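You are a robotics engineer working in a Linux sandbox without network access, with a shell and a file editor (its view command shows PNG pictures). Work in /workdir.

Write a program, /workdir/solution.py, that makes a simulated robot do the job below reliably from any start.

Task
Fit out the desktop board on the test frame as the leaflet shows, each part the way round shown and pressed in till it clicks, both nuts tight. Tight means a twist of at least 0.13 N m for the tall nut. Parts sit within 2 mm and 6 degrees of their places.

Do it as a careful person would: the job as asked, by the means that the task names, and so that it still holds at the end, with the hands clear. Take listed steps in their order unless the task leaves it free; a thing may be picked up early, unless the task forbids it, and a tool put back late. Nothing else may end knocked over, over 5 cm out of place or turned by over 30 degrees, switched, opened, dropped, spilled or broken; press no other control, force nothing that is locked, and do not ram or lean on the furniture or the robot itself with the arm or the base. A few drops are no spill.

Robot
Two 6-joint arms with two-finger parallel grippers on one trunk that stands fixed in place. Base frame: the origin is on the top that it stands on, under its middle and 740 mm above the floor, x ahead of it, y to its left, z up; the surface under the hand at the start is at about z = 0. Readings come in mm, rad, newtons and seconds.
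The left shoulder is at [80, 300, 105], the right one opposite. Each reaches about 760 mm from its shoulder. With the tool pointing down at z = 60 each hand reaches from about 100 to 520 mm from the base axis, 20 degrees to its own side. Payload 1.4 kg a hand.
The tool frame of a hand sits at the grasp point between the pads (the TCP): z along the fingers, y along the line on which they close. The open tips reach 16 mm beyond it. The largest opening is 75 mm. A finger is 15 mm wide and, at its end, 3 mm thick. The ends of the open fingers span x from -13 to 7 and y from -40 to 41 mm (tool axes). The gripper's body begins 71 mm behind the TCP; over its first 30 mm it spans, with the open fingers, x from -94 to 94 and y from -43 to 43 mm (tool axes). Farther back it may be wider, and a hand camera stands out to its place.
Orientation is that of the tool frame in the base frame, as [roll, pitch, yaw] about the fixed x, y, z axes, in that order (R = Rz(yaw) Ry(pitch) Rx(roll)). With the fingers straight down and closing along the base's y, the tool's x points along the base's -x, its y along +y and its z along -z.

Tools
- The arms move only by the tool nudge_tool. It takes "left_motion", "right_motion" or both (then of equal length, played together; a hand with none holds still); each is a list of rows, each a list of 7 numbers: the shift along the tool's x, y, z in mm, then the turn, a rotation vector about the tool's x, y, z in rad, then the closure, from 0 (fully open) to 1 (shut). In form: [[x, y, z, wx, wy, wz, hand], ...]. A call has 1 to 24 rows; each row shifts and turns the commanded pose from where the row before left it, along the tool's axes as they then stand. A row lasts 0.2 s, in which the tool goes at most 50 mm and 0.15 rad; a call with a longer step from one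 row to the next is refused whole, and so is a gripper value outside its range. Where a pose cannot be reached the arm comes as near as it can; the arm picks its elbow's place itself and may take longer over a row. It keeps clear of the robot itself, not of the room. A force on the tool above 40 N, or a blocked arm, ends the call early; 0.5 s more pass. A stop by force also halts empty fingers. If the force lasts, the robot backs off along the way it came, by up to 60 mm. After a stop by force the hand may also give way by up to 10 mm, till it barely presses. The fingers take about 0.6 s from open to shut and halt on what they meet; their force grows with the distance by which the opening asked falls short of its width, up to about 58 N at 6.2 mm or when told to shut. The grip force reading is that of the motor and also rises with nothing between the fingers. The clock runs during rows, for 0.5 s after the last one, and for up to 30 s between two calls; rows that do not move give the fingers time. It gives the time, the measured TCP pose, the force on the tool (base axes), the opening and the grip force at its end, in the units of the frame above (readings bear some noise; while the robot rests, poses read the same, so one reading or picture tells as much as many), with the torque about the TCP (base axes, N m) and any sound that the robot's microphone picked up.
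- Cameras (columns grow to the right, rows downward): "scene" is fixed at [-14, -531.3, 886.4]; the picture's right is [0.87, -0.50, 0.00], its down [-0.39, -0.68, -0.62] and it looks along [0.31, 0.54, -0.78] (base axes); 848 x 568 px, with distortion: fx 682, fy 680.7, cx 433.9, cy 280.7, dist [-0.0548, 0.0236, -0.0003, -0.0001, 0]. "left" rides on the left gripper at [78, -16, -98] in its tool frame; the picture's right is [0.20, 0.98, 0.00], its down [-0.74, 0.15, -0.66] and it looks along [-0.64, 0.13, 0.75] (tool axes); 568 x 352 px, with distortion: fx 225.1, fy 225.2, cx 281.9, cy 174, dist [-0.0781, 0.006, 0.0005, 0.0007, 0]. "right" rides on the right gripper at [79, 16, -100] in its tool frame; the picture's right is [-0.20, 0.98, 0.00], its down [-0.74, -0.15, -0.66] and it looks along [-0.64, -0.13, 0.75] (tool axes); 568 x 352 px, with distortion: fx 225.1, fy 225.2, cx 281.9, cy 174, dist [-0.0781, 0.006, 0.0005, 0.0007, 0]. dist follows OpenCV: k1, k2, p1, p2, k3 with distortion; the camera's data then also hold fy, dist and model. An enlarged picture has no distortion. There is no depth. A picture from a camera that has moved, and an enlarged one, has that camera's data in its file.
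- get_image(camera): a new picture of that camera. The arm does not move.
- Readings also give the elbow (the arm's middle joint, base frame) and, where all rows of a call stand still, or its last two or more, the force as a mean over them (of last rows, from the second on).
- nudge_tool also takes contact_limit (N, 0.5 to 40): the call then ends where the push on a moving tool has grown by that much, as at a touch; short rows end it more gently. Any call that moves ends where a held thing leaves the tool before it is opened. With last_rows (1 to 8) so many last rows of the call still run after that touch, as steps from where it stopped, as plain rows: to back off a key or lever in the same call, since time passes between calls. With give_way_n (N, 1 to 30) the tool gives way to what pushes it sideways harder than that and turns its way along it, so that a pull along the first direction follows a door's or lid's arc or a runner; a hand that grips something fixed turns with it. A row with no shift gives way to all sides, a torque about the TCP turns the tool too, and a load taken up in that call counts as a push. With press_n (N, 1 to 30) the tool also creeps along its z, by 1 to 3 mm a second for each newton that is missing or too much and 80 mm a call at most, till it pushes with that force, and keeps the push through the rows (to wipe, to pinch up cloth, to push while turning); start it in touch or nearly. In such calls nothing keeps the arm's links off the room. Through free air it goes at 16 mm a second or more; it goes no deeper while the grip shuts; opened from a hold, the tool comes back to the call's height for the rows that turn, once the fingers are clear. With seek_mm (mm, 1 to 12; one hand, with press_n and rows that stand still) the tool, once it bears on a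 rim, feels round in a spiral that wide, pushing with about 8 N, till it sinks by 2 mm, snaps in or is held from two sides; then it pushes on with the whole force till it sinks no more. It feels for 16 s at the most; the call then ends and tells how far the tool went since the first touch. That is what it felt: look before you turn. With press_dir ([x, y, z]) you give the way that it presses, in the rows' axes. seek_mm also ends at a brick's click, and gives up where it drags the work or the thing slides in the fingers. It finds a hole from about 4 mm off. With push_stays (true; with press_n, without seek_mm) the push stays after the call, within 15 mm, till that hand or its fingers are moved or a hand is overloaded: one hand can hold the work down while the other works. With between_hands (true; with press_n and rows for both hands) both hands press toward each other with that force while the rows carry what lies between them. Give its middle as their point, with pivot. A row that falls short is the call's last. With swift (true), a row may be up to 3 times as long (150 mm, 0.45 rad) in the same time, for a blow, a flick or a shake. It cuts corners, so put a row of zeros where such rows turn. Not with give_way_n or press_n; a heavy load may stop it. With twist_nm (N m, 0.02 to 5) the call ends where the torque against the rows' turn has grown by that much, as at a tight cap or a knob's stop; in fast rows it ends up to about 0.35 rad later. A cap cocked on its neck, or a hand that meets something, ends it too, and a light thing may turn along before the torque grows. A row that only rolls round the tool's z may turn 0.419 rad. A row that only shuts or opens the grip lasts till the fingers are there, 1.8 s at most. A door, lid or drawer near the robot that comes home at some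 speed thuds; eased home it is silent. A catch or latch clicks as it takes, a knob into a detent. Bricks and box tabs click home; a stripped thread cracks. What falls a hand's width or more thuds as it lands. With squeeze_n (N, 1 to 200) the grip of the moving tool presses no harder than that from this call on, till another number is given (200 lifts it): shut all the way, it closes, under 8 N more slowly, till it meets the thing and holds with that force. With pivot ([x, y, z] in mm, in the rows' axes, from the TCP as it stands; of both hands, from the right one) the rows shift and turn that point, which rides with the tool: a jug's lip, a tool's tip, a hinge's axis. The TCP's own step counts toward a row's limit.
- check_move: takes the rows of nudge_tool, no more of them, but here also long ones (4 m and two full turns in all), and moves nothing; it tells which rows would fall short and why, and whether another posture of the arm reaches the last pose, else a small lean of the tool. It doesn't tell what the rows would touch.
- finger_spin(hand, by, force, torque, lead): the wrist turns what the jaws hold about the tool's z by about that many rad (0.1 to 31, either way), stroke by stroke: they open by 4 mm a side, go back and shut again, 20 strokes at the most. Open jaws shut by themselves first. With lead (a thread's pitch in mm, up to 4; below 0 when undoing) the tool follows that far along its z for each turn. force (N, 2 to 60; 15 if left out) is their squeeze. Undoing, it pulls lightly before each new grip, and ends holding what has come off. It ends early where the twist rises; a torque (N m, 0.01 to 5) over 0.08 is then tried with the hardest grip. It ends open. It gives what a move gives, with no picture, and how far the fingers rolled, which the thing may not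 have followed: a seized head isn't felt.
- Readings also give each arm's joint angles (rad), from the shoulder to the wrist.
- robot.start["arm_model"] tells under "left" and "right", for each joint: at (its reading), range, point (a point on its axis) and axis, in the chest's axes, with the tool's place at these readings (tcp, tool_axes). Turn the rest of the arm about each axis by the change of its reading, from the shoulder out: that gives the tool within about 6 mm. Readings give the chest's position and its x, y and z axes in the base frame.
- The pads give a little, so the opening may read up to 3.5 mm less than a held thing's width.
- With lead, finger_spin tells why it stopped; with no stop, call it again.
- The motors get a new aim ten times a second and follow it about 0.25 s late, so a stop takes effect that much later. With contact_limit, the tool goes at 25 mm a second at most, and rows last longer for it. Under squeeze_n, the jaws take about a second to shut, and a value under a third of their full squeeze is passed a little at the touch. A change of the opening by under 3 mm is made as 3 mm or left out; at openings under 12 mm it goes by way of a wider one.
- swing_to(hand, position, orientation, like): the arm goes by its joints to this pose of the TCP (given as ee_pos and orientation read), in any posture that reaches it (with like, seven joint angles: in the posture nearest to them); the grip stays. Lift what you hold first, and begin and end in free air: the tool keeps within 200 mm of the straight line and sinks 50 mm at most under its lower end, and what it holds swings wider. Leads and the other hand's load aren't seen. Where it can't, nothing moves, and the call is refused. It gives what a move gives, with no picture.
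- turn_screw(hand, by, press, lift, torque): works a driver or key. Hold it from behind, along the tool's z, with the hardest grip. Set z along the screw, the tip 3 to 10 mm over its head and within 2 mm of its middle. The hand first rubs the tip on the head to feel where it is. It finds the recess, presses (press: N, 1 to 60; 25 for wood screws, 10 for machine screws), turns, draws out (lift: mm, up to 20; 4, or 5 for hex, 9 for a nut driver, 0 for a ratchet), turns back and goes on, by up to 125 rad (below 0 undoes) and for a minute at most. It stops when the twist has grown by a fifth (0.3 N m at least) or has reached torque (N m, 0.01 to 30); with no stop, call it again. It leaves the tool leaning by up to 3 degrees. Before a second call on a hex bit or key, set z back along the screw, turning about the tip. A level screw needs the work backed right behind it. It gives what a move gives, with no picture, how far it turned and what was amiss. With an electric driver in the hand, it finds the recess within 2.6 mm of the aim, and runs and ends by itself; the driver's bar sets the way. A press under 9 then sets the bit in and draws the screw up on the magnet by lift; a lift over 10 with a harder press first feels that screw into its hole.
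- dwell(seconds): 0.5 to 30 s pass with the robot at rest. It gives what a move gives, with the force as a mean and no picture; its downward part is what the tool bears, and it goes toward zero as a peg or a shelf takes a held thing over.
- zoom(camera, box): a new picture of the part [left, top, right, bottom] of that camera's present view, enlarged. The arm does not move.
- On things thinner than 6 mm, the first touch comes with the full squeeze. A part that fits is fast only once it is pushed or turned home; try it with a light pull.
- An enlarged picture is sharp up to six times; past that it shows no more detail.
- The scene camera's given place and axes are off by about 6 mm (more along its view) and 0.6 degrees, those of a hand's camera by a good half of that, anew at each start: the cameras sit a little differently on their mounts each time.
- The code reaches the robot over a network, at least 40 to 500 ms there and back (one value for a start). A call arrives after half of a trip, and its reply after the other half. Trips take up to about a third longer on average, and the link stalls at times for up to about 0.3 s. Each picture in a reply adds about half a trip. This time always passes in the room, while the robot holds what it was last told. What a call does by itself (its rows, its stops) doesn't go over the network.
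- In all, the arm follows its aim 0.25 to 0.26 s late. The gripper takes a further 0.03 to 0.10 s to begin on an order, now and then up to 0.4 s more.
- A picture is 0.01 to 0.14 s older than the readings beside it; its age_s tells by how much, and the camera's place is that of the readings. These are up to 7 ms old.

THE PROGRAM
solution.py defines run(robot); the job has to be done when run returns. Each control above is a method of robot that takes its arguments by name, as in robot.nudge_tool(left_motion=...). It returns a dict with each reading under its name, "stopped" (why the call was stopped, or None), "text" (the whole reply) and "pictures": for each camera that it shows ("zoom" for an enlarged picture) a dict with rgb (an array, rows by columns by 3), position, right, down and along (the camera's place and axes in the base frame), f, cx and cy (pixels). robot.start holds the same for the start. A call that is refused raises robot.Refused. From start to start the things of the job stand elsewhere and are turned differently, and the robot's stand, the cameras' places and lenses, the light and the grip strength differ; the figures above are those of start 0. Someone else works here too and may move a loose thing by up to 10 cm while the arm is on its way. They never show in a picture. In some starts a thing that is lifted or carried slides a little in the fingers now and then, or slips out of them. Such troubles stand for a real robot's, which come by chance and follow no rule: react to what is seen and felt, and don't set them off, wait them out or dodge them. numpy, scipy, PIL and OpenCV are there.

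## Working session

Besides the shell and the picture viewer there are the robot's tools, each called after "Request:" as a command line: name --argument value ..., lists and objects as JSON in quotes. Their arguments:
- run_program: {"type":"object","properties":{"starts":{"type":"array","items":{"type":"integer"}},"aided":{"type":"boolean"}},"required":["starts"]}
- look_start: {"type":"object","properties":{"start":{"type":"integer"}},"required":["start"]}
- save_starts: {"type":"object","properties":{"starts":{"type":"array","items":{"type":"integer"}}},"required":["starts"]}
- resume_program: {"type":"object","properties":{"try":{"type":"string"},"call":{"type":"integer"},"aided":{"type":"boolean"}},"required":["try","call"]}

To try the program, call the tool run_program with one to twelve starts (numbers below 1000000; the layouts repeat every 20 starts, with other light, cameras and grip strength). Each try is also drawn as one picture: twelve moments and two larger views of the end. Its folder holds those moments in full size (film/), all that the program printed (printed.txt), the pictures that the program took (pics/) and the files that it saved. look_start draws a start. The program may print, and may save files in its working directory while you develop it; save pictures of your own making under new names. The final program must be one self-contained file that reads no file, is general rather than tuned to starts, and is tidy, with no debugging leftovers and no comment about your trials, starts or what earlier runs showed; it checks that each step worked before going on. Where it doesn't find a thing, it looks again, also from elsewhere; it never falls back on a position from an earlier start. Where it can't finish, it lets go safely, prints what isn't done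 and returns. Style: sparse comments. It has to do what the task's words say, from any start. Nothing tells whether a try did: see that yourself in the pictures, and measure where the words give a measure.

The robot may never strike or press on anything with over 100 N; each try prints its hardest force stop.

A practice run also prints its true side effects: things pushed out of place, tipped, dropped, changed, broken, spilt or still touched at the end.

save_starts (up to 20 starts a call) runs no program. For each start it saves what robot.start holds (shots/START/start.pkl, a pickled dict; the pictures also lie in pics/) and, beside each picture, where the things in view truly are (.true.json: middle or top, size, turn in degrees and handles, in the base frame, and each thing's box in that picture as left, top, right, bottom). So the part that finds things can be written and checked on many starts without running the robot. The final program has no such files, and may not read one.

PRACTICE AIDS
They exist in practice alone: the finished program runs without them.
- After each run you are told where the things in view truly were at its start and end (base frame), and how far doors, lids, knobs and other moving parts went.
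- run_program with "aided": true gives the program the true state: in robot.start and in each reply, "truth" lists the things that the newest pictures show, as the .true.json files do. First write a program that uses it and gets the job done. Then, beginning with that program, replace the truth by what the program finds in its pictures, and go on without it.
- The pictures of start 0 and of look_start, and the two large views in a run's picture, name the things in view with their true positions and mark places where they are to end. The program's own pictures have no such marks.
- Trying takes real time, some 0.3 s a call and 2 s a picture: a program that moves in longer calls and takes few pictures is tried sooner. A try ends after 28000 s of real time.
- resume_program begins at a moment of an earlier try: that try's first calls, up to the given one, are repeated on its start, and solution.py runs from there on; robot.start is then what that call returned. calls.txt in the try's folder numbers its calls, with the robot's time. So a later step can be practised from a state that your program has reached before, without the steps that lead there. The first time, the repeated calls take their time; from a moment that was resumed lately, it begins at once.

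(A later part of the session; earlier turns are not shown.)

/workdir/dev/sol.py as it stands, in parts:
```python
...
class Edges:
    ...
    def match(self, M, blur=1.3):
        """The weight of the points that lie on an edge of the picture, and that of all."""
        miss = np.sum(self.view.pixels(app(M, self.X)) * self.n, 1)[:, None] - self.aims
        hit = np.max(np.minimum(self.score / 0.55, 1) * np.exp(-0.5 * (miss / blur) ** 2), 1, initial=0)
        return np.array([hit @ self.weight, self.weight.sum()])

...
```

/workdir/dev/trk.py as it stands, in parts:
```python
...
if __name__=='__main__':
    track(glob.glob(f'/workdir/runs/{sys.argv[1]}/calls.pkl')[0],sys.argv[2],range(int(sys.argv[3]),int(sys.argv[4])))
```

Request:
run_program --starts '[0,1,4,10,13,17]'

```text
start 0: the program ran to its end; ended at 624 s after 365 calls; force stops 0; side effects: none; picture: runs/017_start0/film.png
truly, at the start (base frame, mm): desktop processor middle [260.0, 175.0, 18.0], turned -90.0 degrees; finned cooler middle [437.0, 224.0, 25.0], turned -105.0 degrees; tall nut middle [234.0, 278.0, 15.0], turned 146.0 degrees; tall nut middle [206.0, 213.0, 14.0], turned 144.0 degrees; cooler fan middle [417.0, 329.0, 16.0], turned 103.0 degrees; red memory stick middle [370.0, 250.0, 24.0], turned -90.0 degrees; red memory stick middle [320.0, 250.0, 24.0], turned -90.0 degrees; graphics card middle [298.0, -214.0, 18.0], turned -90.0 degrees; red test card middle [413.0, -250.0, 36.0], turned -90.0 degrees; power module middle [439.0, -353.0, 14.0], turned -85.0 degrees; beeper middle [387.0, -282.0, 14.0], turned -78.0 degrees; yellow boot stick middle [285.0, -315.0, 32.0], turned -90.0 degrees; rumpled work t-shirt middle [592.0, -207.0, 44.0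], its own corners (two of the hem, then the upper outer ends) [[498.0, -215.0, 3.0], [602.0, -189.0, 2.0], [511.0, -336.0, 12.0], [523.0, -148.0, 1.0]], the middle of its top edge [702.0, -239.0, 5.0], 12% lying open; desktop leaflet middle [625.0, 147.0, 133.0], turned -89.0 degrees; folded work t-shirt middle [394.0, -589.0, 29.0], turned -89.0 degrees; folded work t-shirt middle [411.0, -584.0, 9.0], turned -91.0 degrees
truly, at the end (base frame, mm): finned cooler middle [364.0, -19.0, 55.0], turned -90.0 degrees; tall nut middle [363.0, -58.0, 67.0], turned -175.0 degrees; tall nut middle [206.0, 213.0, 13.0], turned 149.0 degrees; cooler fan middle [364.0, -19.0, 77.0], turned 0.0 degrees; red memory stick middle [370.0, 250.0, 24.0], turned -90.0 degrees; red memory stick middle [320.0, 250.0, 24.0], turned -90.0 degrees; graphics card middle [298.0, -214.0, 18.0], turned -90.0 degrees; red test card middle [413.0, -250.0, 36.0], turned -90.0 degrees; power module middle [439.0, -353.0, 14.0], turned -87.0 degrees; beeper middle [387.0, -282.0, 14.0], turned -78.0 degrees; yellow boot stick middle [285.0, -315.0, 32.0], turned -90.0 degrees; test frame middle [355.0, 0.0, 29.0], turned -90.0 degrees; green work board middle [345.0, 0.0, 11.0], turned -90.0 degrees; desktop leaflet middle [625.0, 147.0, 133.0], turned -89.0 degrees; rumpled work t-shirt middle [592.0, -207.0, 44.0], its own corners (two of the hem, then the upper outer ends) [[498.0, -215.0, 3.0], [602.0, -189.0, 2.0], [511.0, -336.0, 12.0], [523.0, -148.0, 1.0]], the middle of its top edge [702.0, -239.0, 5.0], 12% lying open

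start 1: the program ran to its end; ended at 419 s after 225 calls; force stops 0; side effects: dt nut is still touched; picture: runs/017_start1/film.png
truly, at the start (base frame, mm): desktop processor middle [260.0, 75.0, 18.0], turned -90.0 degrees; finned cooler middle [440.0, 100.0, 25.0], turned -90.0 degrees; tall nut middle [220.0, 311.0, 7.0], turned -54.0 degrees; tall nut middle [188.0, 219.0, 7.0], turned 172.0 degrees; cooler fan middle [444.0, 190.0, 16.0], turned -177.0 degrees; red memory stick middle [370.0, 150.0, 24.0], turned -90.0 degrees; red memory stick middle [320.0, 150.0, 24.0], turned -90.0 degrees; graphics card middle [209.0, -41.0, 16.0], turned -80.0 degrees; red test card middle [413.0, -350.0, 36.0], turned -90.0 degrees; power module middle [190.0, -359.0, 11.0], turned -180.0 degrees; beeper middle [317.0, -293.0, 14.0], turned 85.0 degrees; yellow boot stick middle [285.0, -415.0, 32.0], turned -90.0 degrees; rumpled work t-shirt middle [592.0, -307.0, 44.0], its own corners (two of the hem, then the upper outer ends) [[498.0, -315.0, 3.0], [602.0, -289.0, 2.0], [511.0, -436.0, 12.0], [523.0, -248.0, 1.0]], the middle of its top edge [702.0, -339.0, 5.0], 12% lying open; test frame middle [355.0, -100.0, 29.0], turned -90.0 degrees; green work board middle [345.0, -100.0, 11.0], turned -90.0 degrees; desktop leaflet middle [625.0, 140.0, 133.0], turned -87.0 degrees
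truly, at the end (base frame, mm): desktop processor middle [260.0, 75.0, 18.0], turned -90.0 degrees; finned cooler middle [364.0, -119.0, 55.0], turned -90.0 degrees; tall nut middle [363.0, -158.0, 67.0], turned -132.0 degrees; tall nut middle [363.0, -78.0, 68.0], turned 23.0 degrees; cooler fan middle [444.0, 190.0, 16.0], turned -177.0 degrees; graphics card middle [209.0, -41.0, 16.0], turned -80.0 degrees; red test card middle [413.0, -350.0, 36.0], turned -90.0 degrees; power module middle [189.0, -359.0, 11.0], turned -180.0 degrees; beeper middle [317.0, -293.0, 14.0], turned 85.0 degrees; yellow boot stick middle [285.0, -415.0, 32.0], turned -90.0 degrees; test frame middle [355.0, -100.0, 29.0], turned -90.0 degrees; green work board middle [345.0, -100.0, 11.0], turned -90.0 degrees; rumpled work t-shirt middle [592.0, -307.0, 44.0], its own corners (two of the hem, then the upper outer ends) [[498.0, -315.0, 3.0], [602.0, -289.0, 2.0], [511.0, -436.0, 12.0], [523.0, -248.0, 1.0]], the middle of its top edge [702.0, -339.0, 5.0], 12% lying open; desktop leaflet middle [625.0, 140.0, 133.0], turned -87.0 degrees

start 4: the program ran to its end; ended at 263 s after 207 calls; force stops 0; side effects: none; picture: runs/017_start4/film.png
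truly, at the start (base frame, mm): finned cooler middle [390.0, 150.0, 25.0], turned -90.0 degrees; tall nut middle [127.0, 165.0, 7.0], turned 141.0 degrees; tall nut middle [174.0, 231.0, 15.0], turned 96.0 degrees; cooler fan middle [390.0, 265.0, 16.0], turned -90.0 degrees; red memory stick middle [320.0, 200.0, 24.0], turned -90.0 degrees; red memory stick middle [270.0, 200.0, 24.0], turned -90.0 degrees; graphics card middle [174.0, -274.0, 16.0], turned -96.0 degrees; red test card middle [363.0, -300.0, 36.0], turned -90.0 degrees; power module middle [270.0, -361.0, 14.0], turned 18.0 degrees; beeper middle [325.0, -414.0, 14.0], turned -78.0 degrees; yellow boot stick middle [235.0, -365.0, 32.0], turned -90.0 degrees; rumpled work t-shirt middle [542.0, -257.0, 44.0], its own corners (two of the hem, then the upper outer ends) [[448.0, -265.0, 3.0], [552.0, -239.0, 2.0], [461.0, -386.0, 12.0], [473.0, -198.0, 1.0]], the middle of its top edge [652.0, -289.0, 5.0], 12% lying open; desktop leaflet middle [554.0, 165.0, 133.0], turned -92.0 degrees; test frame middle [305.0, -50.0, 29.0], turned -90.0 degrees; green work board middle [295.0, -50.0, 11.0], turned -90.0 degrees; folded work t-shirt middle [361.0, -634.0, 9.0], turned -91.0 degrees
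truly, at the end (base frame, mm): desktop processor middle [210.0, 125.0, 18.0], turned -90.0 degrees; finned cooler middle [390.0, 150.0, 25.0], turned -90.0 degrees; tall nut middle [127.0, 165.0, 7.0], turned 141.0 degrees; tall nut middle [175.0, 231.0, 15.0], turned 96.0 degrees; cooler fan middle [390.0, 265.0, 16.0], turned -90.0 degrees; red memory stick middle [320.0, 200.0, 24.0], turned -90.0 degrees; red memory stick middle [270.0, 200.0, 24.0], turned -90.0 degrees; graphics card middle [175.0, -274.0, 16.0], turned -96.0 degrees; red test card middle [363.0, -300.0, 36.0], turned -90.0 degrees; power module middle [336.0, -140.0, 51.0], turned -90.0 degrees; beeper middle [325.0, -414.0, 14.0], turned -78.0 degrees; yellow boot stick middle [373.0, -88.0, 57.0], turned -89.0 degrees; test frame middle [305.0, -50.0, 29.0], turned -90.0 degrees; green work board middle [295.0, -50.0, 11.0], turned -90.0 degrees; rumpled work t-shirt middle [542.0, -257.0, 44.0], its own corners (two of the hem, then the upper outer ends) [[448.0, -265.0, 3.0], [552.0, -239.0, 2.0], [461.0, -386.0, 12.0], [473.0, -198.0, 1.0]], the middle of its top edge [652.0, -289.0, 5.0], 12% lying open; desktop leaflet middle [554.0, 165.0, 133.0], turned -92.0 degrees

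start 10: the program ran to its end; ended at 334 s after 223 calls; force stops 0; side effects: none; picture: runs/017_start10/film.png
truly, at the start (base frame, mm): desktop processor middle [260.0, 175.0, 18.0], turned -90.0 degrees; finned cooler middle [440.0, 200.0, 25.0], turned -90.0 degrees; tall nut middle [187.0, 194.0, 7.0], turned -30.0 degrees; tall nut middle [212.0, 47.0, 13.0], turned -101.0 degrees; cooler fan middle [440.0, 315.0, 16.0], turned -90.0 degrees; red memory stick middle [370.0, 250.0, 24.0], turned -90.0 degrees; red memory stick middle [320.0, 250.0, 24.0], turned -90.0 degrees; graphics card middle [240.0, -200.0, 16.0], turned -180.0 degrees; red test card middle [413.0, -250.0, 36.0], turned -90.0 degrees; power module middle [329.0, -279.0, 14.0], turned -144.0 degrees; beeper middle [231.0, -299.0, 14.0], turned 70.0 degrees; yellow boot stick middle [285.0, -315.0, 32.0], turned -90.0 degrees; rumpled work t-shirt middle [592.0, -207.0, 44.0], its own corners (two of the hem, then the upper outer ends) [[498.0, -215.0, 3.0], [602.0, -189.0, 2.0], [511.0, -336.0, 12.0], [523.0, -148.0, 1.0]], the middle of its top edge [702.0, -239.0, 5.0], 12% lying open; desktop leaflet middle [617.0, 194.0, 133.0], turned -87.0 degrees; folded work t-shirt middle [394.0, -589.0, 29.0], turned -89.0 degrees; folded work t-shirt middle [411.0, -584.0, 9.0], turned -91.0 degrees
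truly, at the end (base frame, mm): desktop processor middle [260.0, 175.0, 18.0], turned -90.0 degrees; finned cooler middle [440.0, 200.0, 25.0], turned -90.0 degrees; tall nut middle [187.0, 194.0, 7.0], turned -30.0 degrees; tall nut middle [212.0, 47.0, 13.0], turned -101.0 degrees; cooler fan middle [440.0, 315.0, 16.0], turned -90.0 degrees; red memory stick middle [370.0, 250.0, 24.0], turned -90.0 degrees; red memory stick middle [320.0, 250.0, 24.0], turned -90.0 degrees; graphics card middle [362.0, 59.0, 66.0], turned -90.0 degrees; red test card middle [413.0, -250.0, 36.0], turned -90.0 degrees; power module middle [329.0, -279.0, 14.0], turned -142.0 degrees; beeper middle [424.0, 39.0, 41.0], turned 81.0 degrees; yellow boot stick middle [285.0, -315.0, 32.0], turned -90.0 degrees; test frame middle [355.0, 0.0, 29.0], turned -90.0 degrees; green work board middle [345.0, 0.0, 11.0], turned -90.0 degrees; rumpled work t-shirt middle [592.0, -207.0, 44.0], its own corners (two of the hem, then the upper outer ends) [[498.0, -215.0, 3.0], [602.0, -189.0, 2.0], [511.0, -336.0, 12.0], [523.0, -148.0, 1.0]], the middle of its top edge [702.0, -239.0, 5.0], 12% lying open; desktop leaflet middle [617.0, 194.0, 133.0], turned -87.0 degrees

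start 13: the program ran to its end; ended at 386 s after 292 calls; force stops 0; side effects: none; picture: runs/017_start13/film.png
truly, at the start (base frame, mm): desktop processor middle [260.0, 75.0, 18.0], turned -90.0 degrees; finned cooler middle [440.0, 100.0, 25.0], turned -90.0 degrees; tall nut middle [220.0, 242.0, 15.0], turned 178.0 degrees; tall nut middle [365.0, 290.0, 11.0], turned 158.0 degrees; cooler fan middle [452.0, 248.0, 16.0], turned -23.0 degrees; red memory stick middle [370.0, 150.0, 24.0], turned -90.0 degrees; red memory stick middle [320.0, 150.0, 24.0], turned -90.0 degrees; graphics card middle [208.0, -377.0, 16.0], turned 95.0 degrees; red test card middle [413.0, -350.0, 36.0], turned -90.0 degrees; power module middle [281.0, -294.0, 14.0], turned 133.0 degrees; beeper middle [339.0, -452.0, 14.0], turned 77.0 degrees; yellow boot stick middle [285.0, -415.0, 32.0], turned -90.0 degrees; rumpled work t-shirt middle [592.0, -307.0, 44.0], its own corners (two of the hem, then the upper outer ends) [[498.0, -315.0, 3.0], [602.0, -289.0, 2.0], [511.0, -436.0, 12.0], [523.0, -248.0, 1.0]], the middle of its top edge [702.0, -339.0, 5.0], 12% lying open; test frame middle [355.0, -100.0, 29.0], turned -90.0 degrees; green work board middle [345.0, -100.0, 11.0], turned -90.0 degrees; desktop leaflet middle [618.0, 43.0, 133.0], turned -92.0 degrees
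truly, at the end (base frame, mm): desktop processor middle [260.0, 75.0, 18.0], turned -90.0 degrees; finned cooler middle [440.0, 100.0, 25.0], turned -90.0 degrees; tall nut middle [220.0, 242.0, 15.0], turned 178.0 degrees; tall nut middle [366.0, 289.0, 11.0], turned 152.0 degrees; cooler fan middle [452.0, 248.0, 16.0], turned -23.0 degrees; red memory stick middle [370.0, 150.0, 24.0], turned -90.0 degrees; red memory stick middle [320.0, 150.0, 24.0], turned -90.0 degrees; graphics card middle [362.0, -41.0, 66.0], turned -90.0 degrees; red test card middle [391.0, -11.0, 60.0], turned -90.0 degrees; power module middle [385.0, -190.0, 51.0], turned -90.0 degrees; beeper middle [339.0, -452.0, 14.0], turned 77.0 degrees; yellow boot stick middle [285.0, -415.0, 32.0], turned -90.0 degrees; test frame middle [355.0, -100.0, 29.0], turned -90.0 degrees; green work board middle [345.0, -100.0, 11.0], turned -90.0 degrees; rumpled work t-shirt middle [592.0, -307.0, 44.0], its own corners (two of the hem, then the upper outer ends) [[498.0, -315.0, 3.0], [602.0, -289.0, 2.0], [511.0, -436.0, 12.0], [523.0, -248.0, 1.0]], the middle of its top edge [702.0, -339.0, 5.0], 12% lying open; desktop leaflet middle [618.0, 43.0, 133.0], turned -92.0 degrees

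start 17: the program ran to its end; ended at 385 s after 300 calls; force stops 1, the hardest at 42 N; side effects: none; picture: runs/017_start17/film.png
truly, at the start (base frame, mm): desktop processor middle [210.0, 125.0, 18.0], turned -90.0 degrees; finned cooler middle [408.0, 119.0, 25.0], turned 178.0 degrees; tall nut middle [165.0, 254.0, 15.0], turned -172.0 degrees; tall nut middle [358.0, 320.0, 15.0], turned 127.0 degrees; cooler fan middle [423.0, 242.0, 16.0], turned 163.0 degrees; red memory stick middle [320.0, 200.0, 24.0], turned -90.0 degrees; red memory stick middle [270.0, 200.0, 24.0], turned -90.0 degrees; graphics card middle [260.0, -325.0, 18.0], turned 72.0 degrees; red test card middle [363.0, -300.0, 36.0], turned -90.0 degrees; power module middle [348.0, -410.0, 14.0], turned 79.0 degrees; beeper middle [175.0, -207.0, 14.0], turned 1.0 degrees; yellow boot stick middle [235.0, -365.0, 32.0], turned -90.0 degrees; rumpled work t-shirt middle [542.0, -257.0, 44.0], its own corners (two of the hem, then the upper outer ends) [[448.0, -265.0, 3.0], [552.0, -239.0, 2.0], [461.0, -386.0, 12.0], [473.0, -198.0, 1.0]], the middle of its top edge [652.0, -289.0, 5.0], 12% lying open; desktop leaflet middle [573.0, 160.0, 133.0], turned -88.0 degrees; test frame middle [305.0, -50.0, 29.0], turned -90.0 degrees; green work board middle [295.0, -50.0, 11.0], turned -90.0 degrees
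truly, at the end (base frame, mm): desktop processor middle [210.0, 125.0, 18.0], turned -90.0 degrees; finned cooler middle [408.0, 118.0, 25.0], turned 178.0 degrees; tall nut middle [164.0, 254.0, 15.0], turned -173.0 degrees; tall nut middle [356.0, 318.0, 15.0], turned -165.0 degrees; cooler fan middle [423.0, 241.0, 16.0], turned 163.0 degrees; red memory stick middle [320.0, 200.0, 24.0], turned -90.0 degrees; red memory stick middle [257.0, -74.0, 48.0], turned -90.0 degrees; graphics card middle [259.0, -326.0, 18.0], turned 72.0 degrees; red test card middle [340.0, 38.0, 60.0], turned -90.0 degrees; power module middle [346.0, -410.0, 14.0], turned 79.0 degrees; beeper middle [181.0, -210.0, 14.0], turned 8.0 degrees; yellow boot stick middle [372.0, -88.0, 57.0], turned -89.0 degrees; test frame middle [304.0, -50.0, 29.0], turned -90.0 degrees; green work board middle [294.0, -50.0, 11.0], turned -90.0 degrees; desktop leaflet middle [573.0, 160.0, 133.0], turned -88.0 degrees; rumpled work t-shirt middle [542.0, -257.0, 44.0], its own corners (two of the hem, then the upper outer ends) [[448.0, -265.0, 3.0], [552.0, -239.0, 2.0], [461.0, -386.0, 12.0], [473.0, -198.0, 1.0]], the middle of its top edge [652.0, -289.0, 5.0], 12% lying open
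```

```bash
cd /workdir; cat > dev/lg.py <<'E'
import sys,glob,re
# lg.py RUN from to [maxcols]: compact log
d=glob.glob(f'/workdir/runs/{sys.argv[1]}')[0]; a=int(sys.argv[2]) if len(sys.argv)>2 else 0; b=int(sys.argv[3]) if len(sys.argv)>3 else 1e9
full=len(sys.argv)>4; n=0; last=None
for l in open(d+'/log.txt'):
    m=re.match(r'\[(\d+) (\d+)s\]\s*(.*)',l)
    if m: n=int(m[1]); t=m[3]
    else: t=l.rstrip()
    if not a<=n<=b or t=='CP' and not full: continue
    if not full:
        if re.match(r'[lr] nudge_ 1 \{\} .*open [\d.]+\s*$',t): t=t[0]+' jaws '+t.split('open ')[1].strip()
        t=re.sub(r' [\d.]+s$','',t); t=re.sub(r' tip\([^)]*\) z\([^)]*\)','',t) if 'seat' in t else t; t=re.sub(r' [lr]fix\([^)]*\)','',t)
        t=t.replace('sight ','').replace("{'press_n': ",'P').replace('nudge_ ','')
    short=len(t)<28 or t.startswith('e0') and 'seat' not in t
    if short and not full: print((' | ' if last else f'\n{n} ')+t[:14 if t.startswith('e0') else 99].replace(' a0.00',''),end='')
    else: print(f'\n{n} '+t[:260],end='')
    last=short
print()
E
python3 dev/lg.py 017_start0
```

```text
4 l jaws 30.4 | l jaws 74.9 | r jaws 30.0 | r jaws 74.6 | found [10, 10]
64 inspect processor e0.78 c0.63 at (-95.0 175.2 -14.4) z (-0.00 0.00 1.00)
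64 plan processor 0.7 ['l tip(0 0 -1) z(0.0 0.0 -1.0) w37.5']
65 l jaws 53.1 | e0.81 c0 | e0.81 c0 | l jaws 36.3 | e0.88 c0
73 plan processor 3.9 ['l tip(-2 -0 -3) z(-0.0 -0.0 -1.0) w37.5', 'r tip(0 0 2) z(0.0 0.0 1.0) w37.5', 'l tip(0 0 -1) z(0.0 0.0 -1.0) w37.5']
75 r jaws 49.5 | e0.83 c0 | e0.84 c0 | r jaws 36.3 | l jaws 49.5 | e0.94 c0
86 plan processor 2.3 ['r tip(0 -0 2) z(0.0 0.0 1.0) w37.5', 'l tip(0 0 -1) z(0.0 0.0 -1.0) w37.5']
89 l jaws 49.5 | e0.89 c0 | e0.89 c0 | l jaws 36.3 | r jaws 49.2 | e0.81 c0
100 plan processor -0.3 ['l tip(1 -0 -0) z(-0.0 -0.0 -1.0) w37.5']
108 e0.82 a0.80 c0.73 seat(-0.8 1.0 6.5 -0.5 0.5 -0.2)
113 e0.83 a0.79 c0.74 seat(-0.9 -0.3 5.3 0.0 0.4 -0.3)
118 e0.81 a0.81 c0.75 seat(0.1 -1.0 5.6 0.2 -0.1 -0.0)
123 e0.83 a0.79 c0.73 seat(-1.0 -0.6 5.5 -0.2 -0.2 -0.0)
128 e0.79 a0.81 c0.76 seat(0.5 0.1 7.7 -0.1 0.0 0.2)
133 e0.85 a0.79 c0.74 seat(1.1 -0.4 2.3 -0.1 -0.1 -0.0)
134 l jaws 53.5
139 e0.88 a0.81 c0.82 seat(-0.2 -0.2 0.0 0.5 -0.1 -0.0)
141 r jaws 0.0
143 e0.89 a0.85 c0.80 seat(-0.1 -0.1 -0.3 0.5 0.0 0.0)
145 e0.91 a0.85 c0.79 seat(-0.0 -0.2 -0.4 0.4 -0.0 0.1)
147 r 12 P15} tip (7.1 -18.6 6.0) F (4 2 15) open 0.0  
149 e0.88 a0.84 c0.79 seat(0.1 -0.2 -0.8 0.2 -0.3 0.0)
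154 inspect cooler e0.86 c0.65 at (82.0 224.9 -21.3) z (-0.00 0.00 1.00)
154 plan cooler 0.3 ['l tip(0 2 16) z(0.0 0.3 -1.0) w54']
155 l jaws 70.3 | e0.86 a0.96 c0 | e0.88 a0.97 c0 | l jaws 53.5 | e0.83 c0
163 plan cooler -0.7 ['l tip(0 2 13) z(-0.0 0.3 -1.0) w54']
170 e0.77 a0.83 c0.69 seat(-1.7 0.8 15.0 -0.1 0.1 0.2)
175 e0.78 a0.84 c0.70 seat(0.3 0.9 15.2 0.2 -0.2 0.3)
180 e0.78 a0.85 c0.70 seat(1.0 -0.9 14.9 -0.1 -0.4 -0.2)
185 e0.78 a0.85 c0.69 seat(-0.1 0.3 14.0 0.1 -0.1 -0.1)
186 l 8 P6} tip (7.5 -18.3 20.9) F (2 -2 3) open 53.5  
190 e0.76 a0.86 c0.66 seat(0.1 0.5 0.1 0.4 -0.1 -0.1)
191 l 8 P12} tip (7.8 -18.9 20.6) F (2 -2 11) open 53.5  
195 e0.76 a0.86 c0.66 seat(0.3 0.5 0.1 0.3 -0.3 -0.1)
196 l 6 P1} tip (7.9 -19.3 21.8) F (-4 4 2) open 53.5  
200 e0.76 a0.86 c0.65 seat(0.4 0.5 0.2 0.3 -0.2 -0.1)
201 l jaws 69.6
206 e0.77 a0.86 c0.70 seat(0.4 0.4 0.3 0.2 -0.1 -0.1)
208 r jaws 0.0
210 e0.83 a0.87 c0.69 seat(0.4 0.2 0.4 0.0 -0.3 0.0)
212 e0.82 a0.87 c0.67 seat(0.4 0.2 0.5 0.1 -0.4 -0.0)
214 r 12 P15} tip (9.3 -18.7 36.8) F (0 2 14) open 0.0  
216 e0.82 a0.88 c0.70 seat(0.5 0.0 0.7 -0.0 -0.3 0.1)
221 inspect nut e0.79 c0.62 at (-112.8 298.2 -15.8) z (-0.37 -0.92 0.10)
221 plan nut 2.5 ['l tip(3 -1 13) z(1.0 -0.3 0.0) w11', 'r tip(0 0 31) z(0.0 0.0 -1.0) w17.5']
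222 l jaws 27.1 | e0.84 a0.56 c0 | e0.84 a0.62 c0 | l jaws 8.6 | e0.80 c0
230 plan nut 1.8 ['l tip(3 -1 13) z(1.0 -0.3 0.0) w11', 'r tip(0 0 31) z(0.0 0.0 -1.0) w17.5']
232 r jaws 29.0 | e0.77 c0 | e0.78 c0 | r jaws 14.9 | l jaws 23.4 | e0.73 c0
244 plan nut -0.8 ['r tip(0 -1 31) z(0.0 0.0 -1.0) w17.5']
253 e0.67 a0.81 c0.51 seat(0.4 -1.8 13.7 -0.3 0.0 -1.3)
258 e0.67 a0.81 c0.52 seat(0.6 0.4 11.8 -0.1 0.4 -1.8)
263 e0.67 a0.81 c0.51 seat(-0.5 0.4 11.5 0.2 0.1 -1.0)
264 r 5 P4} tip (7.4 -57.6 47.7) F (3 2 2) open 14.9  
268 e0.70 a0.81 c0.49 seat(-0.0 0.0 4.0 -0.1 -0.2 -2.1)
269 r finger 0 {'hand': 'right', 'by': 20, 'torque': 0.2, 'lead': 0.7} tip (9.1 -62.0 48.2) F (-3 -1 -0) open 15.8 the arm has no room for the strokes {'fingers rolled': 0.052, 'strokes': 3}
269 TEXT fingers rolled: 0.052 | strokes: 3 | stopped: the arm has no room for the strokes
273 e0.63 a0.85 c0.51 seat(0.4 -0.2 4.9 0.2 -0.0 -30.3)
274 r finger 0 {'hand': 'right', 'by': 20, 'torque': 0.2, 'lead': 0.7} tip (7.4 -71.4 47.5) F (-2 -2 -1) open 0.0 the grip shut on nothing {'fingers rolled': 0.035, 'strokes': 2}
274 TEXT fingers rolled: 0.035 | strokes: 2 | stopped: the grip shut on nothing
278 e0.71 a0.86 c0.61 seat(0.0 0.1 4.0 -0.2 -0.2 -30.3)
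279 r finger 0 {'hand': 'right', 'by': 20, 'torque': 0.2, 'lead': 0.7} tip (8.5 -73.0 46.3) F (-1 -1 -1) open 0.0 the jaws are shut, and hold nothing {'fingers rolled': 0.0, 'strokes': 0}
279 TEXT fingers rolled: 0.0 | strokes: 0 | stopped: the jaws are shut, and hold nothing
283 e0.72 a0.87 c0.61 seat(0.1 0.2 4.0 -0.1 -0.1 -30.4)
284 r finger 0 {'hand': 'right', 'by': 20, 'torque': 0.2, 'lead': 0.7} tip (8.5 -72.8 46.3) F (-1 -1 -0) open 0.0 the jaws are shut, and hold nothing {'fingers rolled': 0.0, 'strokes': 0}
284 TEXT fingers rolled: 0.0 | strokes: 0 | stopped: the jaws are shut, and hold nothing
288 e0.72 a0.86 c0.59 seat(0.0 0.1 4.0 -0.2 -0.2 -30.2)
293 e0.73 a0.85 c0.65 seat(0.1 0.2 4.0 0.1 0.1 -29.6)
298 inspect fan e0.89 c0.65 at (61.9 329.3 -21.6) z (-0.01 -0.00 1.00)
298 plan fan 0.5 ['l tip(1 -0 4) z(0.3 -0.0 -1.0) w50']
299 l jaws 66.3 | e0.85 a0.98 c0 | e0.83 a0.87 c0 | l jaws 49.2 | e0.77 c0
307 plan fan -0.7 ['l tip(2 -0 4) z(0.3 0.0 -1.0) w50']
314 e0.72 a0.86 c0.70 seat(-1.1 0.5 9.3 0.3 0.1 -0.1)
319 e0.73 a0.86 c0.70 seat(-0.1 -0.6 8.7 0.4 -0.1 -0.0)
324 e0.71 a0.85 c0.70 seat(-1.2 0.4 5.6 0.5 -0.2 -0.1)
329 e0.72 a0.85 c0.69 seat(-0.2 -1.7 6.1 -0.6 0.2 -0.4)
334 e0.69 a0.85 c0.70 seat(0.1 -0.3 6.8 -0.3 0.2 0.3)
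335 l 8 P6} tip (8.2 -19.7 42.0) F (4 -4 6) open 48.8  
339 e0.69 a0.85 c0.69 seat(0.5 -0.5 0.9 -0.9 -0.1 0.2)
340 l 8 P12} tip (8.4 -20.0 41.5) F (2 -2 12) open 48.8  
344 e0.69 a0.84 c0.68 seat(0.9 -0.7 0.8 -0.9 -0.5 0.2)
345 l 6 P1} tip (8.5 -20.6 43.6) F (-2 2 4) open 48.8  
349 e0.72 a0.85 c0.69 seat(0.9 -0.8 1.2 -0.8 -0.3 0.2)
350 l jaws 66.0
355 e0.76 a0.87 c0.72 seat(0.9 -0.9 1.4 -0.0 0.0 0.1)
357 r jaws 0.0
359 e0.84 a0.86 c0.80 seat(1.3 -0.7 1.0 0.1 -0.7 -0.1)
361 e0.86 a0.86 c0.82 seat(1.4 -0.6 0.8 0.2 -0.7 0.1)
363 r 12 P15} tip (11.5 -20.0 51.7) F (0 4 15) open 0.0  
365 e0.87 a0.85 c0.76 seat(1.4 -0.7 0.8 0.1 -0.5 -0.2)
```

```bash
cd /workdir; python3 dev/lg.py 017_start1 60; python3 dev/lg.py 017_start4 60
```

```text
60 found [10, 10]
64 inspect cooler e0.84 c0.59 at (85.1 200.5 -22.2) z (-0.00 -0.00 1.00)
64 plan cooler 1.4 ['l tip(0 -4 17) z(0.0 -0.5 -0.9) w54']
65 l jaws 69.8 | e0.87 a0.85 c0 | e0.85 a0.76 c0 | l jaws 53.5 | e0.81 c0
73 plan cooler 0.1 ['l tip(-0 -3 18) z(0.0 -0.5 -0.9) w54']
80 e0.74 a0.85 c0.67 seat(-1.5 -0.2 14.9 0.6 0.1 0.0)
85 e0.73 a0.85 c0.67 seat(-0.4 0.0 15.4 0.2 -0.2 0.1)
86 l 8 P6} tip (7.8 -20.6 23.8) F (4 -5 3) open 53.5  
90 e0.77 a0.83 c0.65 seat(0.4 -0.4 -0.3 -0.3 -0.5 0.1)
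91 l 8 P12} tip (7.9 -21.3 23.9) F (3 -3 12) open 53.5  
95 e0.77 a0.84 c0.65 seat(0.5 -0.5 -0.5 -0.1 -0.7 0.1)
96 l 6 P1} tip (8.3 -21.4 25.9) F (-2 2 3) open 53.5  
100 e0.77 a0.84 c0.65 seat(0.6 -0.7 -0.5 -0.1 -0.3 0.1)
101 l jaws 69.6
106 e0.80 a0.84 c0.66 seat(0.5 -0.6 -0.6 -0.1 -0.1 0.2)
108 r jaws 0.0
110 e0.79 a0.88 c0.64 seat(0.5 -0.7 -0.5 -0.2 -0.3 0.2)
112 e0.80 a0.88 c0.61 seat(0.5 -0.7 -0.5 -0.1 -0.3 0.2)
114 r 12 P15} tip (9.0 -18.2 35.6) F (0 1 15) open 0.0  
116 e0.82 a0.88 c0.66 seat(0.6 -0.7 -0.6 -0.3 -0.4 0.2)
121 inspect nut e0.83 c0.59 at (-118.3 425.6 -23.7) z (-0.78 -0.62 0.09)
121 plan nut 2.4 ['l tip(2 -2 13) z(0.7 -0.7 0.0) w11', 'r tip(0 0 31) z(0.0 0.0 -1.0) w17.5']
122 l jaws 26.9 | e0.78 a0.87 c0 | e0.82 a0.87 c0 | l jaws 8.6 | e0.71 c0
130 plan nut 1.6 ['l tip(2 -3 13) z(0.7 -0.7 -0.0) w11', 'r tip(0 0 31) z(0.0 0.0 -1.0) w17.5']
132 r jaws 29.0 | e0.71 c0 | e0.72 c0 | r jaws 15.6 | l jaws 22.8 | e0.67 c0
143 plan nut -1.0 ['r tip(0 -0 30) z(-0.0 -0.0 -1.0) w17.5']
148 e0.70 a0.85 c0.56 seat(-1.0 -1.2 14.3 -0.3 0.4 0.1)
151 e0.67 a0.86 c0.57 seat(0.0 -0.2 12.4 -0.2 0.1 0.0)
152 r 5 P4} tip (8.1 -59.9 46.2) F (1 0 2) open 15.6  
154 e0.62 a0.86 c0.53 seat(-0.2 -1.0 4.7 -0.7 0.1 -0.2)
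155 r finger 0 {'hand': 'right', 'by': 20, 'torque': 0.2, 'lead': 0.7} tip (8.7 -62.5 45.2) F (-4 1 0) open 15.8 the arm has no room for the strokes {'fingers rolled': 3.019, 'strokes': 5}
155 TEXT fingers rolled: 3.019 | strokes: 5 | stopped: the arm has no room for the strokes
157 e0.49 a0.87 c0.47 seat(-0.1 -0.5 3.0 0.0 0.9 168.9)
158 r finger 0 {'hand': 'right', 'by': 20, 'torque': 0.2, 'lead': 0.7} tip (4.5 -71.3 38.9) F (-0 0 0) open 0.0 the grip shut on nothing {'fingers rolled': 0.035, 'strokes': 2}
158 TEXT fingers rolled: 0.035 | strokes: 2 | stopped: the grip shut on nothing
160 e0.62 a0.90 c0.62 seat(0.1 0.1 4.7 0.5 1.3 168.0)
161 r finger 0 {'hand': 'right', 'by': 20, 'torque': 0.2, 'lead': 0.7} tip (5.0 -72.1 39.3) F (-0 0 0) open 0.0 the jaws are shut, and hold nothing {'fingers rolled': 0.0, 'strokes': 0}
161 TEXT fingers rolled: 0.0 | strokes: 0 | stopped: the jaws are shut, and hold nothing
163 e0.62 a0.93 c0.60 seat(0.1 0.3 5.1 0.6 1.3 166.9)
164 r finger 0 {'hand': 'right', 'by': 20, 'torque': 0.2, 'lead': 0.7} tip (5.0 -72.1 39.1) F (-0 0 0) open 0.0 the jaws are shut, and hold nothing {'fingers rolled': 0.0, 'strokes': 0}
164 TEXT fingers rolled: 0.0 | strokes: 0 | stopped: the jaws are shut, and hold nothing
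166 e0.64 a0.92 c0.62 seat(0.2 0.4 5.1 0.5 1.2 165.4)
169 e0.72 a0.91 c0.65 seat(0.6 1.1 5.5 -0.2 -0.0 165.3)
174 inspect nut e0.79 c0.57 at (-166.1 297.2 -23.7) z (-0.08 0.99 0.10)
174 plan nut 2.6 ['l tip(4 1 13) z(1.0 0.3 0.0) w11', 'r tip(0 0 31) z(0.0 0.0 -1.0) w17.5']
175 l jaws 22.8 | e0.80 a0.55 c0 | e0.82 a0.58 c0 | l jaws 8.6 | e0.79 c0
183 plan nut 1.7 ['l tip(4 1 13) z(1.0 0.2 0.0) w11', 'r tip(0 0 31) z(0.0 0.0 -1.0) w17.5']
185 r jaws 29.0 | e0.73 c0 | e0.70 c0 | r jaws 15.6 | l jaws 22.8 | e0.67 c0
196 plan nut -0.9 ['r tip(-1 0 31) z(-0.0 -0.0 -1.0) w17.5']
205 e0.70 a0.80 c0.53 seat(-1.9 -2.2 11.4 -0.0 0.5 -0.8)
210 e0.77 a0.85 c0.47 seat(0.5 0.2 13.8 0.1 -0.0 -1.4)
215 e0.75 a0.85 c0.48 seat(-0.4 0.2 12.0 0.1 0.1 -0.5)
216 r 5 P4} tip (7.1 24.2 48.1) F (1 1 2) open 15.6  
220 e0.64 a0.86 c0.45 seat(0.0 -0.1 3.9 -0.4 -0.2 -0.9)
221 r finger 0 {'hand': 'right', 'by': 20, 'torque': 0.2, 'lead': 0.7} tip (8.6 17.0 45.6) F (-3 -1 0) open 15.1 the arm has no room for the strokes {'fingers rolled': 0.052, 'strokes': 3}
221 TEXT fingers rolled: 0.052 | strokes: 3 | stopped: the arm has no room for the strokes
225 e0.32 a0.77 c0.50 seat(0.2 -12.3 4.3 -12.9 -2.2 -17.6)
225 FAIL Traceback (most recent call last):
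225   File "/workdir/dev/exp4.py", line 46, in run
225     try: one(r,p) |          ~~~^^^^^
225   File "/workdir/dev/exp4.py", line 27, in one
225     r.watch(p,2.5) |     ~~~~~~~^^^^^^^
225   File "/workdir/dev/sol.py", line 1751, in watch
225     raise Trouble(f"the {part.name} is not seen at its socket")
225 sol.Trouble: the nut is not seen at its socket
225 

63 inspect power module e0.92 c0.58 at (-17.8 -305.4 -15.7) z (-0.95 -0.30 -0.00)
63 plan power module 3.8 ['r tip(0 4 9) z(0.0 1.0 -0.0) w52', 'l tip(4 0 21) z(0.5 0.0 -0.9) w10.3']
64 r jaws 67.9 | e0.88 a0.87 c0 | e0.88 a0.88 c0 | r jaws 50.9 | e0.79 c0
72 plan power module 3.1 ['r tip(-0 5 8) z(-0.0 1.0 0.0) w52', 'l tip(4 0 21) z(0.5 0.0 -0.9) w10.3']
74 l jaws 22.1 | e0.58 c0 | e0.63 c0 | l jaws 9.8 | r jaws 64.1 | e0.61 c0
85 plan power module 0.6 ['l tip(4 0 25) z(0.5 -0.0 -0.9) w10.3']
93 e0.78 a0.80 c0.65 seat(0.3 2.0 13.4 0.8 0.4 -0.1)
98 e0.72 a0.79 c0.63 seat(-0.8 0.5 11.3 0.3 0.1 -0.1)
103 e0.74 a0.80 c0.62 seat(-0.4 -0.8 12.7 -0.4 0.1 0.2)
108 e0.73 a0.80 c0.66 seat(-0.5 -0.2 11.4 -0.3 0.0 0.3)
109 l 8 P6} tip (35.8 -88.5 33.1) F (-1 -2 5) open 9.6  
113 e0.79 a0.79 c0.66 seat(0.0 0.8 6.1 0.9 -1.4 0.1)
114 l 8 P12} tip (33.7 -89.4 31.4) F (-5 -3 11) open 9.6  
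118 e0.79 a0.80 c0.62 seat(0.1 0.8 4.2 1.0 -2.9 -0.0)
119 l 8 P20} tip (33.8 -89.5 28.2) F (-9 0 19) open 9.6  
123 e0.80 a0.80 c0.63 seat(0.3 0.6 1.5 0.6 -3.4 -0.1)
124 l 8 P29} tip (35.4 -88.2 24.0) F (-14 3 26) open 9.6  {'heard': 'snap'}
128 e0.51 a0.75 c0.52 seat(0.8 0.9 -6.2 1.6 -1.4 -3.1)
129 l 6 P1} tip (35.0 -91.5 38.2) F (-10 7 11) open 9.6  
133 e0.77 a0.76 c0.61 seat(0.0 0.5 0.4 0.1 1.0 -0.1)
134 l jaws 26.6
139 e0.76 a0.80 c0.63 seat(-0.0 0.5 0.5 0.5 1.0 0.0)
145 inspect boot stick e0.78 c0.84 at (-69.6 -315.1 -22.8) z (-0.00 0.00 1.00)
145 plan boot stick 0.1 ['r tip(0 0 31) z(0.0 0.0 -1.0) w9.1']
146 r jaws 25.0 | e0.58 a0.86 c0 | e0.54 a0.86 c0 | r jaws 8.2 | e0.60 c0
154 plan boot stick -0.9 ['r tip(0 -0 30) z(0.0 -0.0 -1.0) w9.1']
161 e0.77 a0.82 c0.67 seat(-0.8 -0.1 18.5 -0.9 0.3 -1.4)
166 e0.76 a0.83 c0.66 seat(1.3 0.6 13.7 -0.3 -0.2 -0.4)
171 e0.73 a0.83 c0.63 seat(-0.6 -1.6 12.2 0.5 0.1 -0.3)
176 e0.76 a0.82 c0.66 seat(1.1 -0.1 16.2 0.1 0.0 0.1)
181 e0.72 a0.82 c0.63 seat(-0.0 -0.1 11.7 0.4 0.2 0.0)
182 r 8 P6} tip (68.4 -39.5 38.3) F (3 3 6) open 7.9  
186 e0.72 a0.83 c0.61 seat(0.1 0.1 7.4 -0.0 -0.4 0.3)
187 r 8 P12} tip (68.3 -39.7 36.3) F (0 2 11) open 7.9  
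191 e0.71 a0.83 c0.63 seat(0.1 0.0 5.3 -0.2 -0.8 0.5)
192 r 8 P20} tip (67.2 -38.8 31.7) F (-1 1 18) open 7.9  {'heard': 'snap'}
196 e0.69 a0.83 c0.72 seat(0.2 0.1 0.2 -0.5 -1.4 1.3)
197 r 6 P1} tip (68.6 -38.9 34.5) F (-5 -2 5) open 7.9  
201 e0.67 a0.82 c0.71 seat(0.2 -0.1 0.2 -0.9 -0.8 1.0)
202 r jaws 25.0
207 e0.67 a0.83 c0.76 seat(0.2 -0.2 0.1 -1.2 -1.0 1.3)
```

```bash
cd /workdir; python3 dev/lg.py 017_start10 60; python3 dev/lg.py 017_start13 60 | grep -v '^[0-9]* [lr] jaws'
```

```text
63 inspect beeper e0.83 c0.67 at (-135.1 -295.5 -14.4) z (0.93 -0.35 0.01)
63 plan beeper 4.4 ['r tip(0 -2 5) z(0.0 -1.0 0.3) w10.8', 'l tip(0 1 13) z(0.0 0.3 -1.0) w12']
64 r jaws 16.3 | e0.77 c0 | e0.76 a0.17 c0 | r jaws 3.0 | e0.71 c0
72 plan beeper 2.5 ['r tip(-0 -1 5) z(0.0 -1.0 0.3) w10.8', 'l tip(0 1 13) z(0.0 0.3 -1.0) w12']
74 l jaws 23.7 | e0.71 c0 | e0.77 c0 | l jaws 11.5 | r jaws 23.0 | e0.80 c0
85 plan beeper -0.7 ['l tip(0 1 13) z(-0.0 0.3 -1.0) w12']
90 e0.82 a0.74 c0.71 seat(-1.2 6.2 12.8 4.6 1.1 0.9)
93 e0.68 a0.72 c0.74 seat(0.5 -0.9 13.0 -1.1 -1.1 0.0)
96 e0.69 a0.72 c0.75 seat(0.5 -0.9 12.8 -1.4 -0.6 0.1)
99 e0.71 a0.73 c0.74 seat(-0.6 1.9 8.6 0.9 0.7 -0.1)
102 e0.51 a0.72 c0.72 seat(-0.4 1.2 9.8 0.6 1.8 -2.3)
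105 e0.65 a0.74 c0.74 seat(1.3 -1.1 12.5 -1.6 -1.9 1.8)
108 e0.69 a0.72 c0.76 seat(-0.1 -0.7 13.4 -1.2 -0.6 0.6)
109 l 8 P6} tip (67.4 22.6 19.9) F (3 -2 7) open 11.5  
111 e0.61 a0.74 c0.71 seat(-1.7 4.0 10.9 1.6 0.5 -2.7)
112 l 8 P12} tip (67.2 21.8 19.8) F (3 -1 13) open 11.5  
114 e0.62 a0.73 c0.71 seat(-1.8 4.6 11.1 1.7 0.2 -3.3)
115 l 8 P20} tip (67.2 22.8 19.3) F (-1 2 19) open 11.5  
117 e0.65 a0.73 c0.70 seat(-1.9 4.7 11.2 0.7 -0.5 -3.5)
118 l 8 P29} tip (65.7 23.1 13.9) F (-2 3 26) open 11.5  
120 e0.67 a0.36 c0.70 seat(-2.2 11.5 11.1 1.4 -1.6 -3.3)
121 l 6 P1} tip (69.2 28.1 29.3) F (-3 3 10) open 11.5  
123 e0.64 a0.72 c0.72 seat(-1.8 4.7 11.2 1.3 0.5 -3.8)
124 l jaws 28.3
127 e0.24 a0.70 c0.08 seat(-3.3 4.9 12.0 1.3 -5.8 -3.4)
127 FAIL Traceback (most recent call last):
127   File "/workdir/dev/exp4.py", line 46, in run
127     try: one(r,p) |          ~~~^^^^^
127   File "/workdir/dev/exp4.py", line 35, in one
127     r.let_go(p); r.watch(p,2.5)
127                  ~~~~~~~^^^^^^^
127   File "/workdir/dev/sol.py", line 1751, in watch
127     raise Trouble(f"the {part.name} is not seen at its socket")
127 sol.Trouble: the beeper is not seen at its socket
127 
132 inspect graphics card e0.82 c0.59 at (-109.4 -234.2 -19.5) z (-0.16 0.99 -0.02)
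132 plan graphics card 2.8 ['r tip(-27 -3 35) z(0.3 1.0 0.0) w42.7', 'l tip(0 -5 41) z(0.0 0.0 -1.0) w11.5']
133 r jaws 59.1 | e0.78 a0.90 c0 | e0.79 a0.92 c0 | r jaws 42.3 | e0.81 c0
141 plan graphics card 2.2 ['r tip(-27 -3 35) z(0.3 1.0 0.0) w42.7', 'l tip(0 -5 41) z(0.0 0.0 -1.0) w11.5']
143 l jaws 23.5 | e0.80 c0 | e0.80 c0 | l jaws 11.5 | r jaws 54.3 | e0.66 c0
154 plan graphics card -0.4 ['l tip(-1 -5 41) z(-0.0 -0.0 -1.0) w11.5']
162 e0.78 a0.83 c0.67 seat(-0.5 0.1 12.7 -0.0 0.2 0.2)
167 e0.78 a0.82 c0.68 seat(0.6 -0.5 12.3 -0.2 0.1 0.3)
172 e0.77 a0.83 c0.68 seat(0.6 1.4 10.3 0.3 0.0 -0.1)
177 e0.77 a0.83 c0.68 seat(0.9 0.9 10.2 0.0 -0.2 -0.1)
182 e0.78 a0.82 c0.68 seat(0.9 0.6 12.3 0.0 -0.1 -0.1)
187 e0.77 a0.82 c0.69 seat(-1.0 1.0 8.8 0.2 0.2 -0.2)
192 e0.78 a0.82 c0.67 seat(0.6 -0.5 11.9 -0.1 -0.2 -0.1)
193 l 8 P6} tip (5.6 60.2 43.2) F (5 -3 3) open 11.5  
197 e0.73 a0.81 c0.70 seat(-0.1 0.1 1.4 0.0 -0.2 -0.0)
198 l 8 P12} tip (5.7 61.1 42.9) F (5 -3 12) open 11.5  
202 e0.72 a0.83 c0.68 seat(-0.2 0.0 1.3 -0.4 -0.5 0.0)
203 l 8 P20} tip (4.6 60.7 42.6) F (2 -1 18) open 11.5  
207 e0.73 a0.82 c0.69 seat(-0.2 -0.1 1.1 -0.8 -0.7 0.1)
208 l 8 P29} tip (4.8 61.8 40.2) F (4 -1 27) open 11.5  {'heard': 'snap'}
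212 e0.71 a0.82 c0.69 seat(0.0 -0.0 0.3 -0.3 -0.2 0.1)
213 l 6 P1} tip (8.2 60.1 46.3) F (-5 4 6) open 11.5  
217 e0.72 a0.82 c0.68 seat(0.0 0.1 0.2 -0.1 0.0 0.1)
218 l jaws 27.4
223 e0.74 a0.82 c0.66 seat(0.1 0.2 0.2 0.0 -0.0 0.1)

63 inspect test card e0.80 c0.65 at (60.2 -244.1 -21.5) z (0.00 -0.10 1.00)
63 plan test card 0.5 ['r tip(2 -3 38) z(0.3 0.0 -1.0) w8']
72 plan test card -0.6 ['r tip(-0 -3 37) z(0.3 0.0 -1.0) w8']
79 e0.68 a0.80 c0.60 seat(1.1 -2.1 14.5 -0.0 0.3 0.0)
84 e0.64 a0.78 c0.60 seat(0.4 -0.8 6.7 0.1 0.5 0.0)
89 e0.67 a0.78 c0.60 seat(-0.4 -0.3 11.3 -0.0 0.0 0.1)
90 r 8 P6} tip (37.1 88.5 39.0) F (3 3 4) open 6.8  
94 e0.70 a0.77 c0.66 seat(0.8 1.4 0.2 0.7 -0.6 1.6)
95 r 8 P12} tip (37.1 88.7 37.3) F (3 1 12) open 6.8  {'heard': 'snap'}
99 e0.77 a0.77 c0.67 seat(0.9 0.6 -0.5 0.6 -0.8 1.0)
100 r 6 P1} tip (38.0 88.6 39.3) F (-2 -3 5) open 6.8  
104 e0.75 a0.77 c0.66 seat(0.9 0.8 -0.6 0.4 -0.4 1.2)
110 e0.68 a0.77 c0.68 seat(0.9 1.4 -0.5 0.9 -0.2 1.5)
115 inspect graphics card e0.85 c0.62 at (-179.6 -280.4 -19.7) z (1.00 0.07 0.00)
115 plan graphics card 2.4 ['r tip(-28 -2 35) z(0.0 1.0 0.0) w42.7', 'l tip(2 -5 41) z(0.3 0.0 -1.0) w11.5']
125 plan graphics card 2.2 ['r tip(-27 -3 35) z(0.0 1.0 -0.0) w42.7', 'l tip(2 -5 41) z(0.3 0.0 -1.0) w11.5']
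138 plan graphics card -0.6 ['l tip(2 -5 41) z(0.3 -0.0 -1.0) w11.5']
146 e0.74 a0.83 c0.68 seat(1.1 -0.7 13.2 0.0 -0.0 -0.3)
151 e0.71 a0.82 c0.68 seat(-0.3 0.4 8.1 0.1 0.2 0.2)
156 e0.70 a0.81 c0.68 seat(0.0 -0.6 9.8 -0.0 0.2 0.3)
161 e0.72 a0.82 c0.68 seat(0.2 -0.4 10.6 -0.2 -0.2 0.1)
162 l 8 P6} tip (9.5 61.3 43.8) F (4 -5 4) open 11.2  
166 e0.66 a0.83 c0.67 seat(0.3 -0.3 1.4 -0.4 -0.5 0.1)
167 l 8 P12} tip (8.2 60.6 43.2) F (2 -2 12) open 11.2  
171 e0.68 a0.83 c0.66 seat(0.3 -0.3 1.2 -0.9 -0.9 0.1)
172 l 8 P20} tip (8.4 61.3 43.2) F (0 -0 19) open 11.2  
176 e0.68 a0.83 c0.66 seat(0.3 -0.3 1.0 -1.2 -1.1 0.0)
177 l 8 P29} tip (8.7 61.7 39.3) F (-1 0 25) open 11.5  {'heard': 'snap'}
181 e0.65 a0.84 c0.65 seat(0.1 -0.1 0.3 -0.3 -0.2 -0.0)
182 l 6 P1} tip (11.2 60.1 49.0) F (-5 5 8) open 11.2  
186 e0.62 a0.59 c0.66 seat(-0.3 0.8 0.0 -0.9 0.2 0.7)
192 e0.69 a0.84 c0.65 seat(0.0 0.0 0.2 -0.1 0.0 0.1)
197 inspect power module e0.95 c0.60 at (-88.8 -180.4 -15.7) z (0.70 -0.71 0.00)
197 plan power module 4.3 ['r tip(0 3 28) z(0.0 1.0 -0.0) w46', 'l tip(0 0 16) z(0.0 0.0 1.0) w52', 'r tip(0 0 20) z(0.0 0.0 -1.0) w10.3']
206 plan power module 3.7 ['r tip(0 3 28) z(-0.0 1.0 0.0) w46', 'l tip(0 0 16) z(0.0 0.0 1.0) w52', 'r tip(0 0 20) z(0.0 0.0 -1.0) w10.3']
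219 plan power module 1.7 ['l tip(-0 -0 16) z(0.0 -0.0 1.0) w52', 'r tip(0 0 20) z(0.0 0.0 -1.0) w10.3']
233 plan power module -0.9 ['r tip(1 -0 18) z(0.0 -0.0 -1.0) w10.3']
241 e0.61 a0.87 c0.64 seat(0.5 -1.0 13.6 -0.9 -0.8 0.2)
246 e0.58 a0.87 c0.63 seat(-0.5 1.1 12.1 0.4 -0.2 0.4)
251 e0.56 a0.86 c0.63 seat(-0.1 -0.7 11.4 -0.0 0.3 0.0)
256 e0.62 a0.87 c0.64 seat(0.7 -0.5 13.7 -0.1 0.1 -0.1)
261 e0.57 a0.86 c0.63 seat(-1.5 -0.8 10.2 -0.1 0.3 -0.2)
266 e0.61 a0.86 c0.65 seat(-0.2 0.3 13.1 0.0 -0.1 0.0)
267 r 8 P6} tip (29.1 -89.8 26.2) F (1 -0 5) open 9.6  
271 e0.55 a0.86 c0.62 seat(0.1 0.7 5.6 0.9 -0.3 0.1)
272 r 8 P12} tip (29.3 -90.4 24.1) F (3 1 12) open 9.6  
276 e0.55 a0.87 c0.62 seat(0.1 0.6 3.9 0.9 -0.8 0.2)
277 r 8 P20} tip (29.1 -90.0 20.6) F (4 0 18) open 9.6  {'heard': 'snap'}
281 e0.55 a0.86 c0.60 seat(0.1 0.5 0.3 0.6 -0.8 0.3)
282 r 6 P1} tip (29.5 -89.6 22.3) F (-4 -2 4) open 9.6  
286 e0.55 a0.86 c0.60 seat(0.0 0.5 0.1 0.6 -0.2 0.1)
292 e0.54 a0.87 c0.66 seat(0.1 0.4 0.1 0.5 -0.3 -0.2)
```

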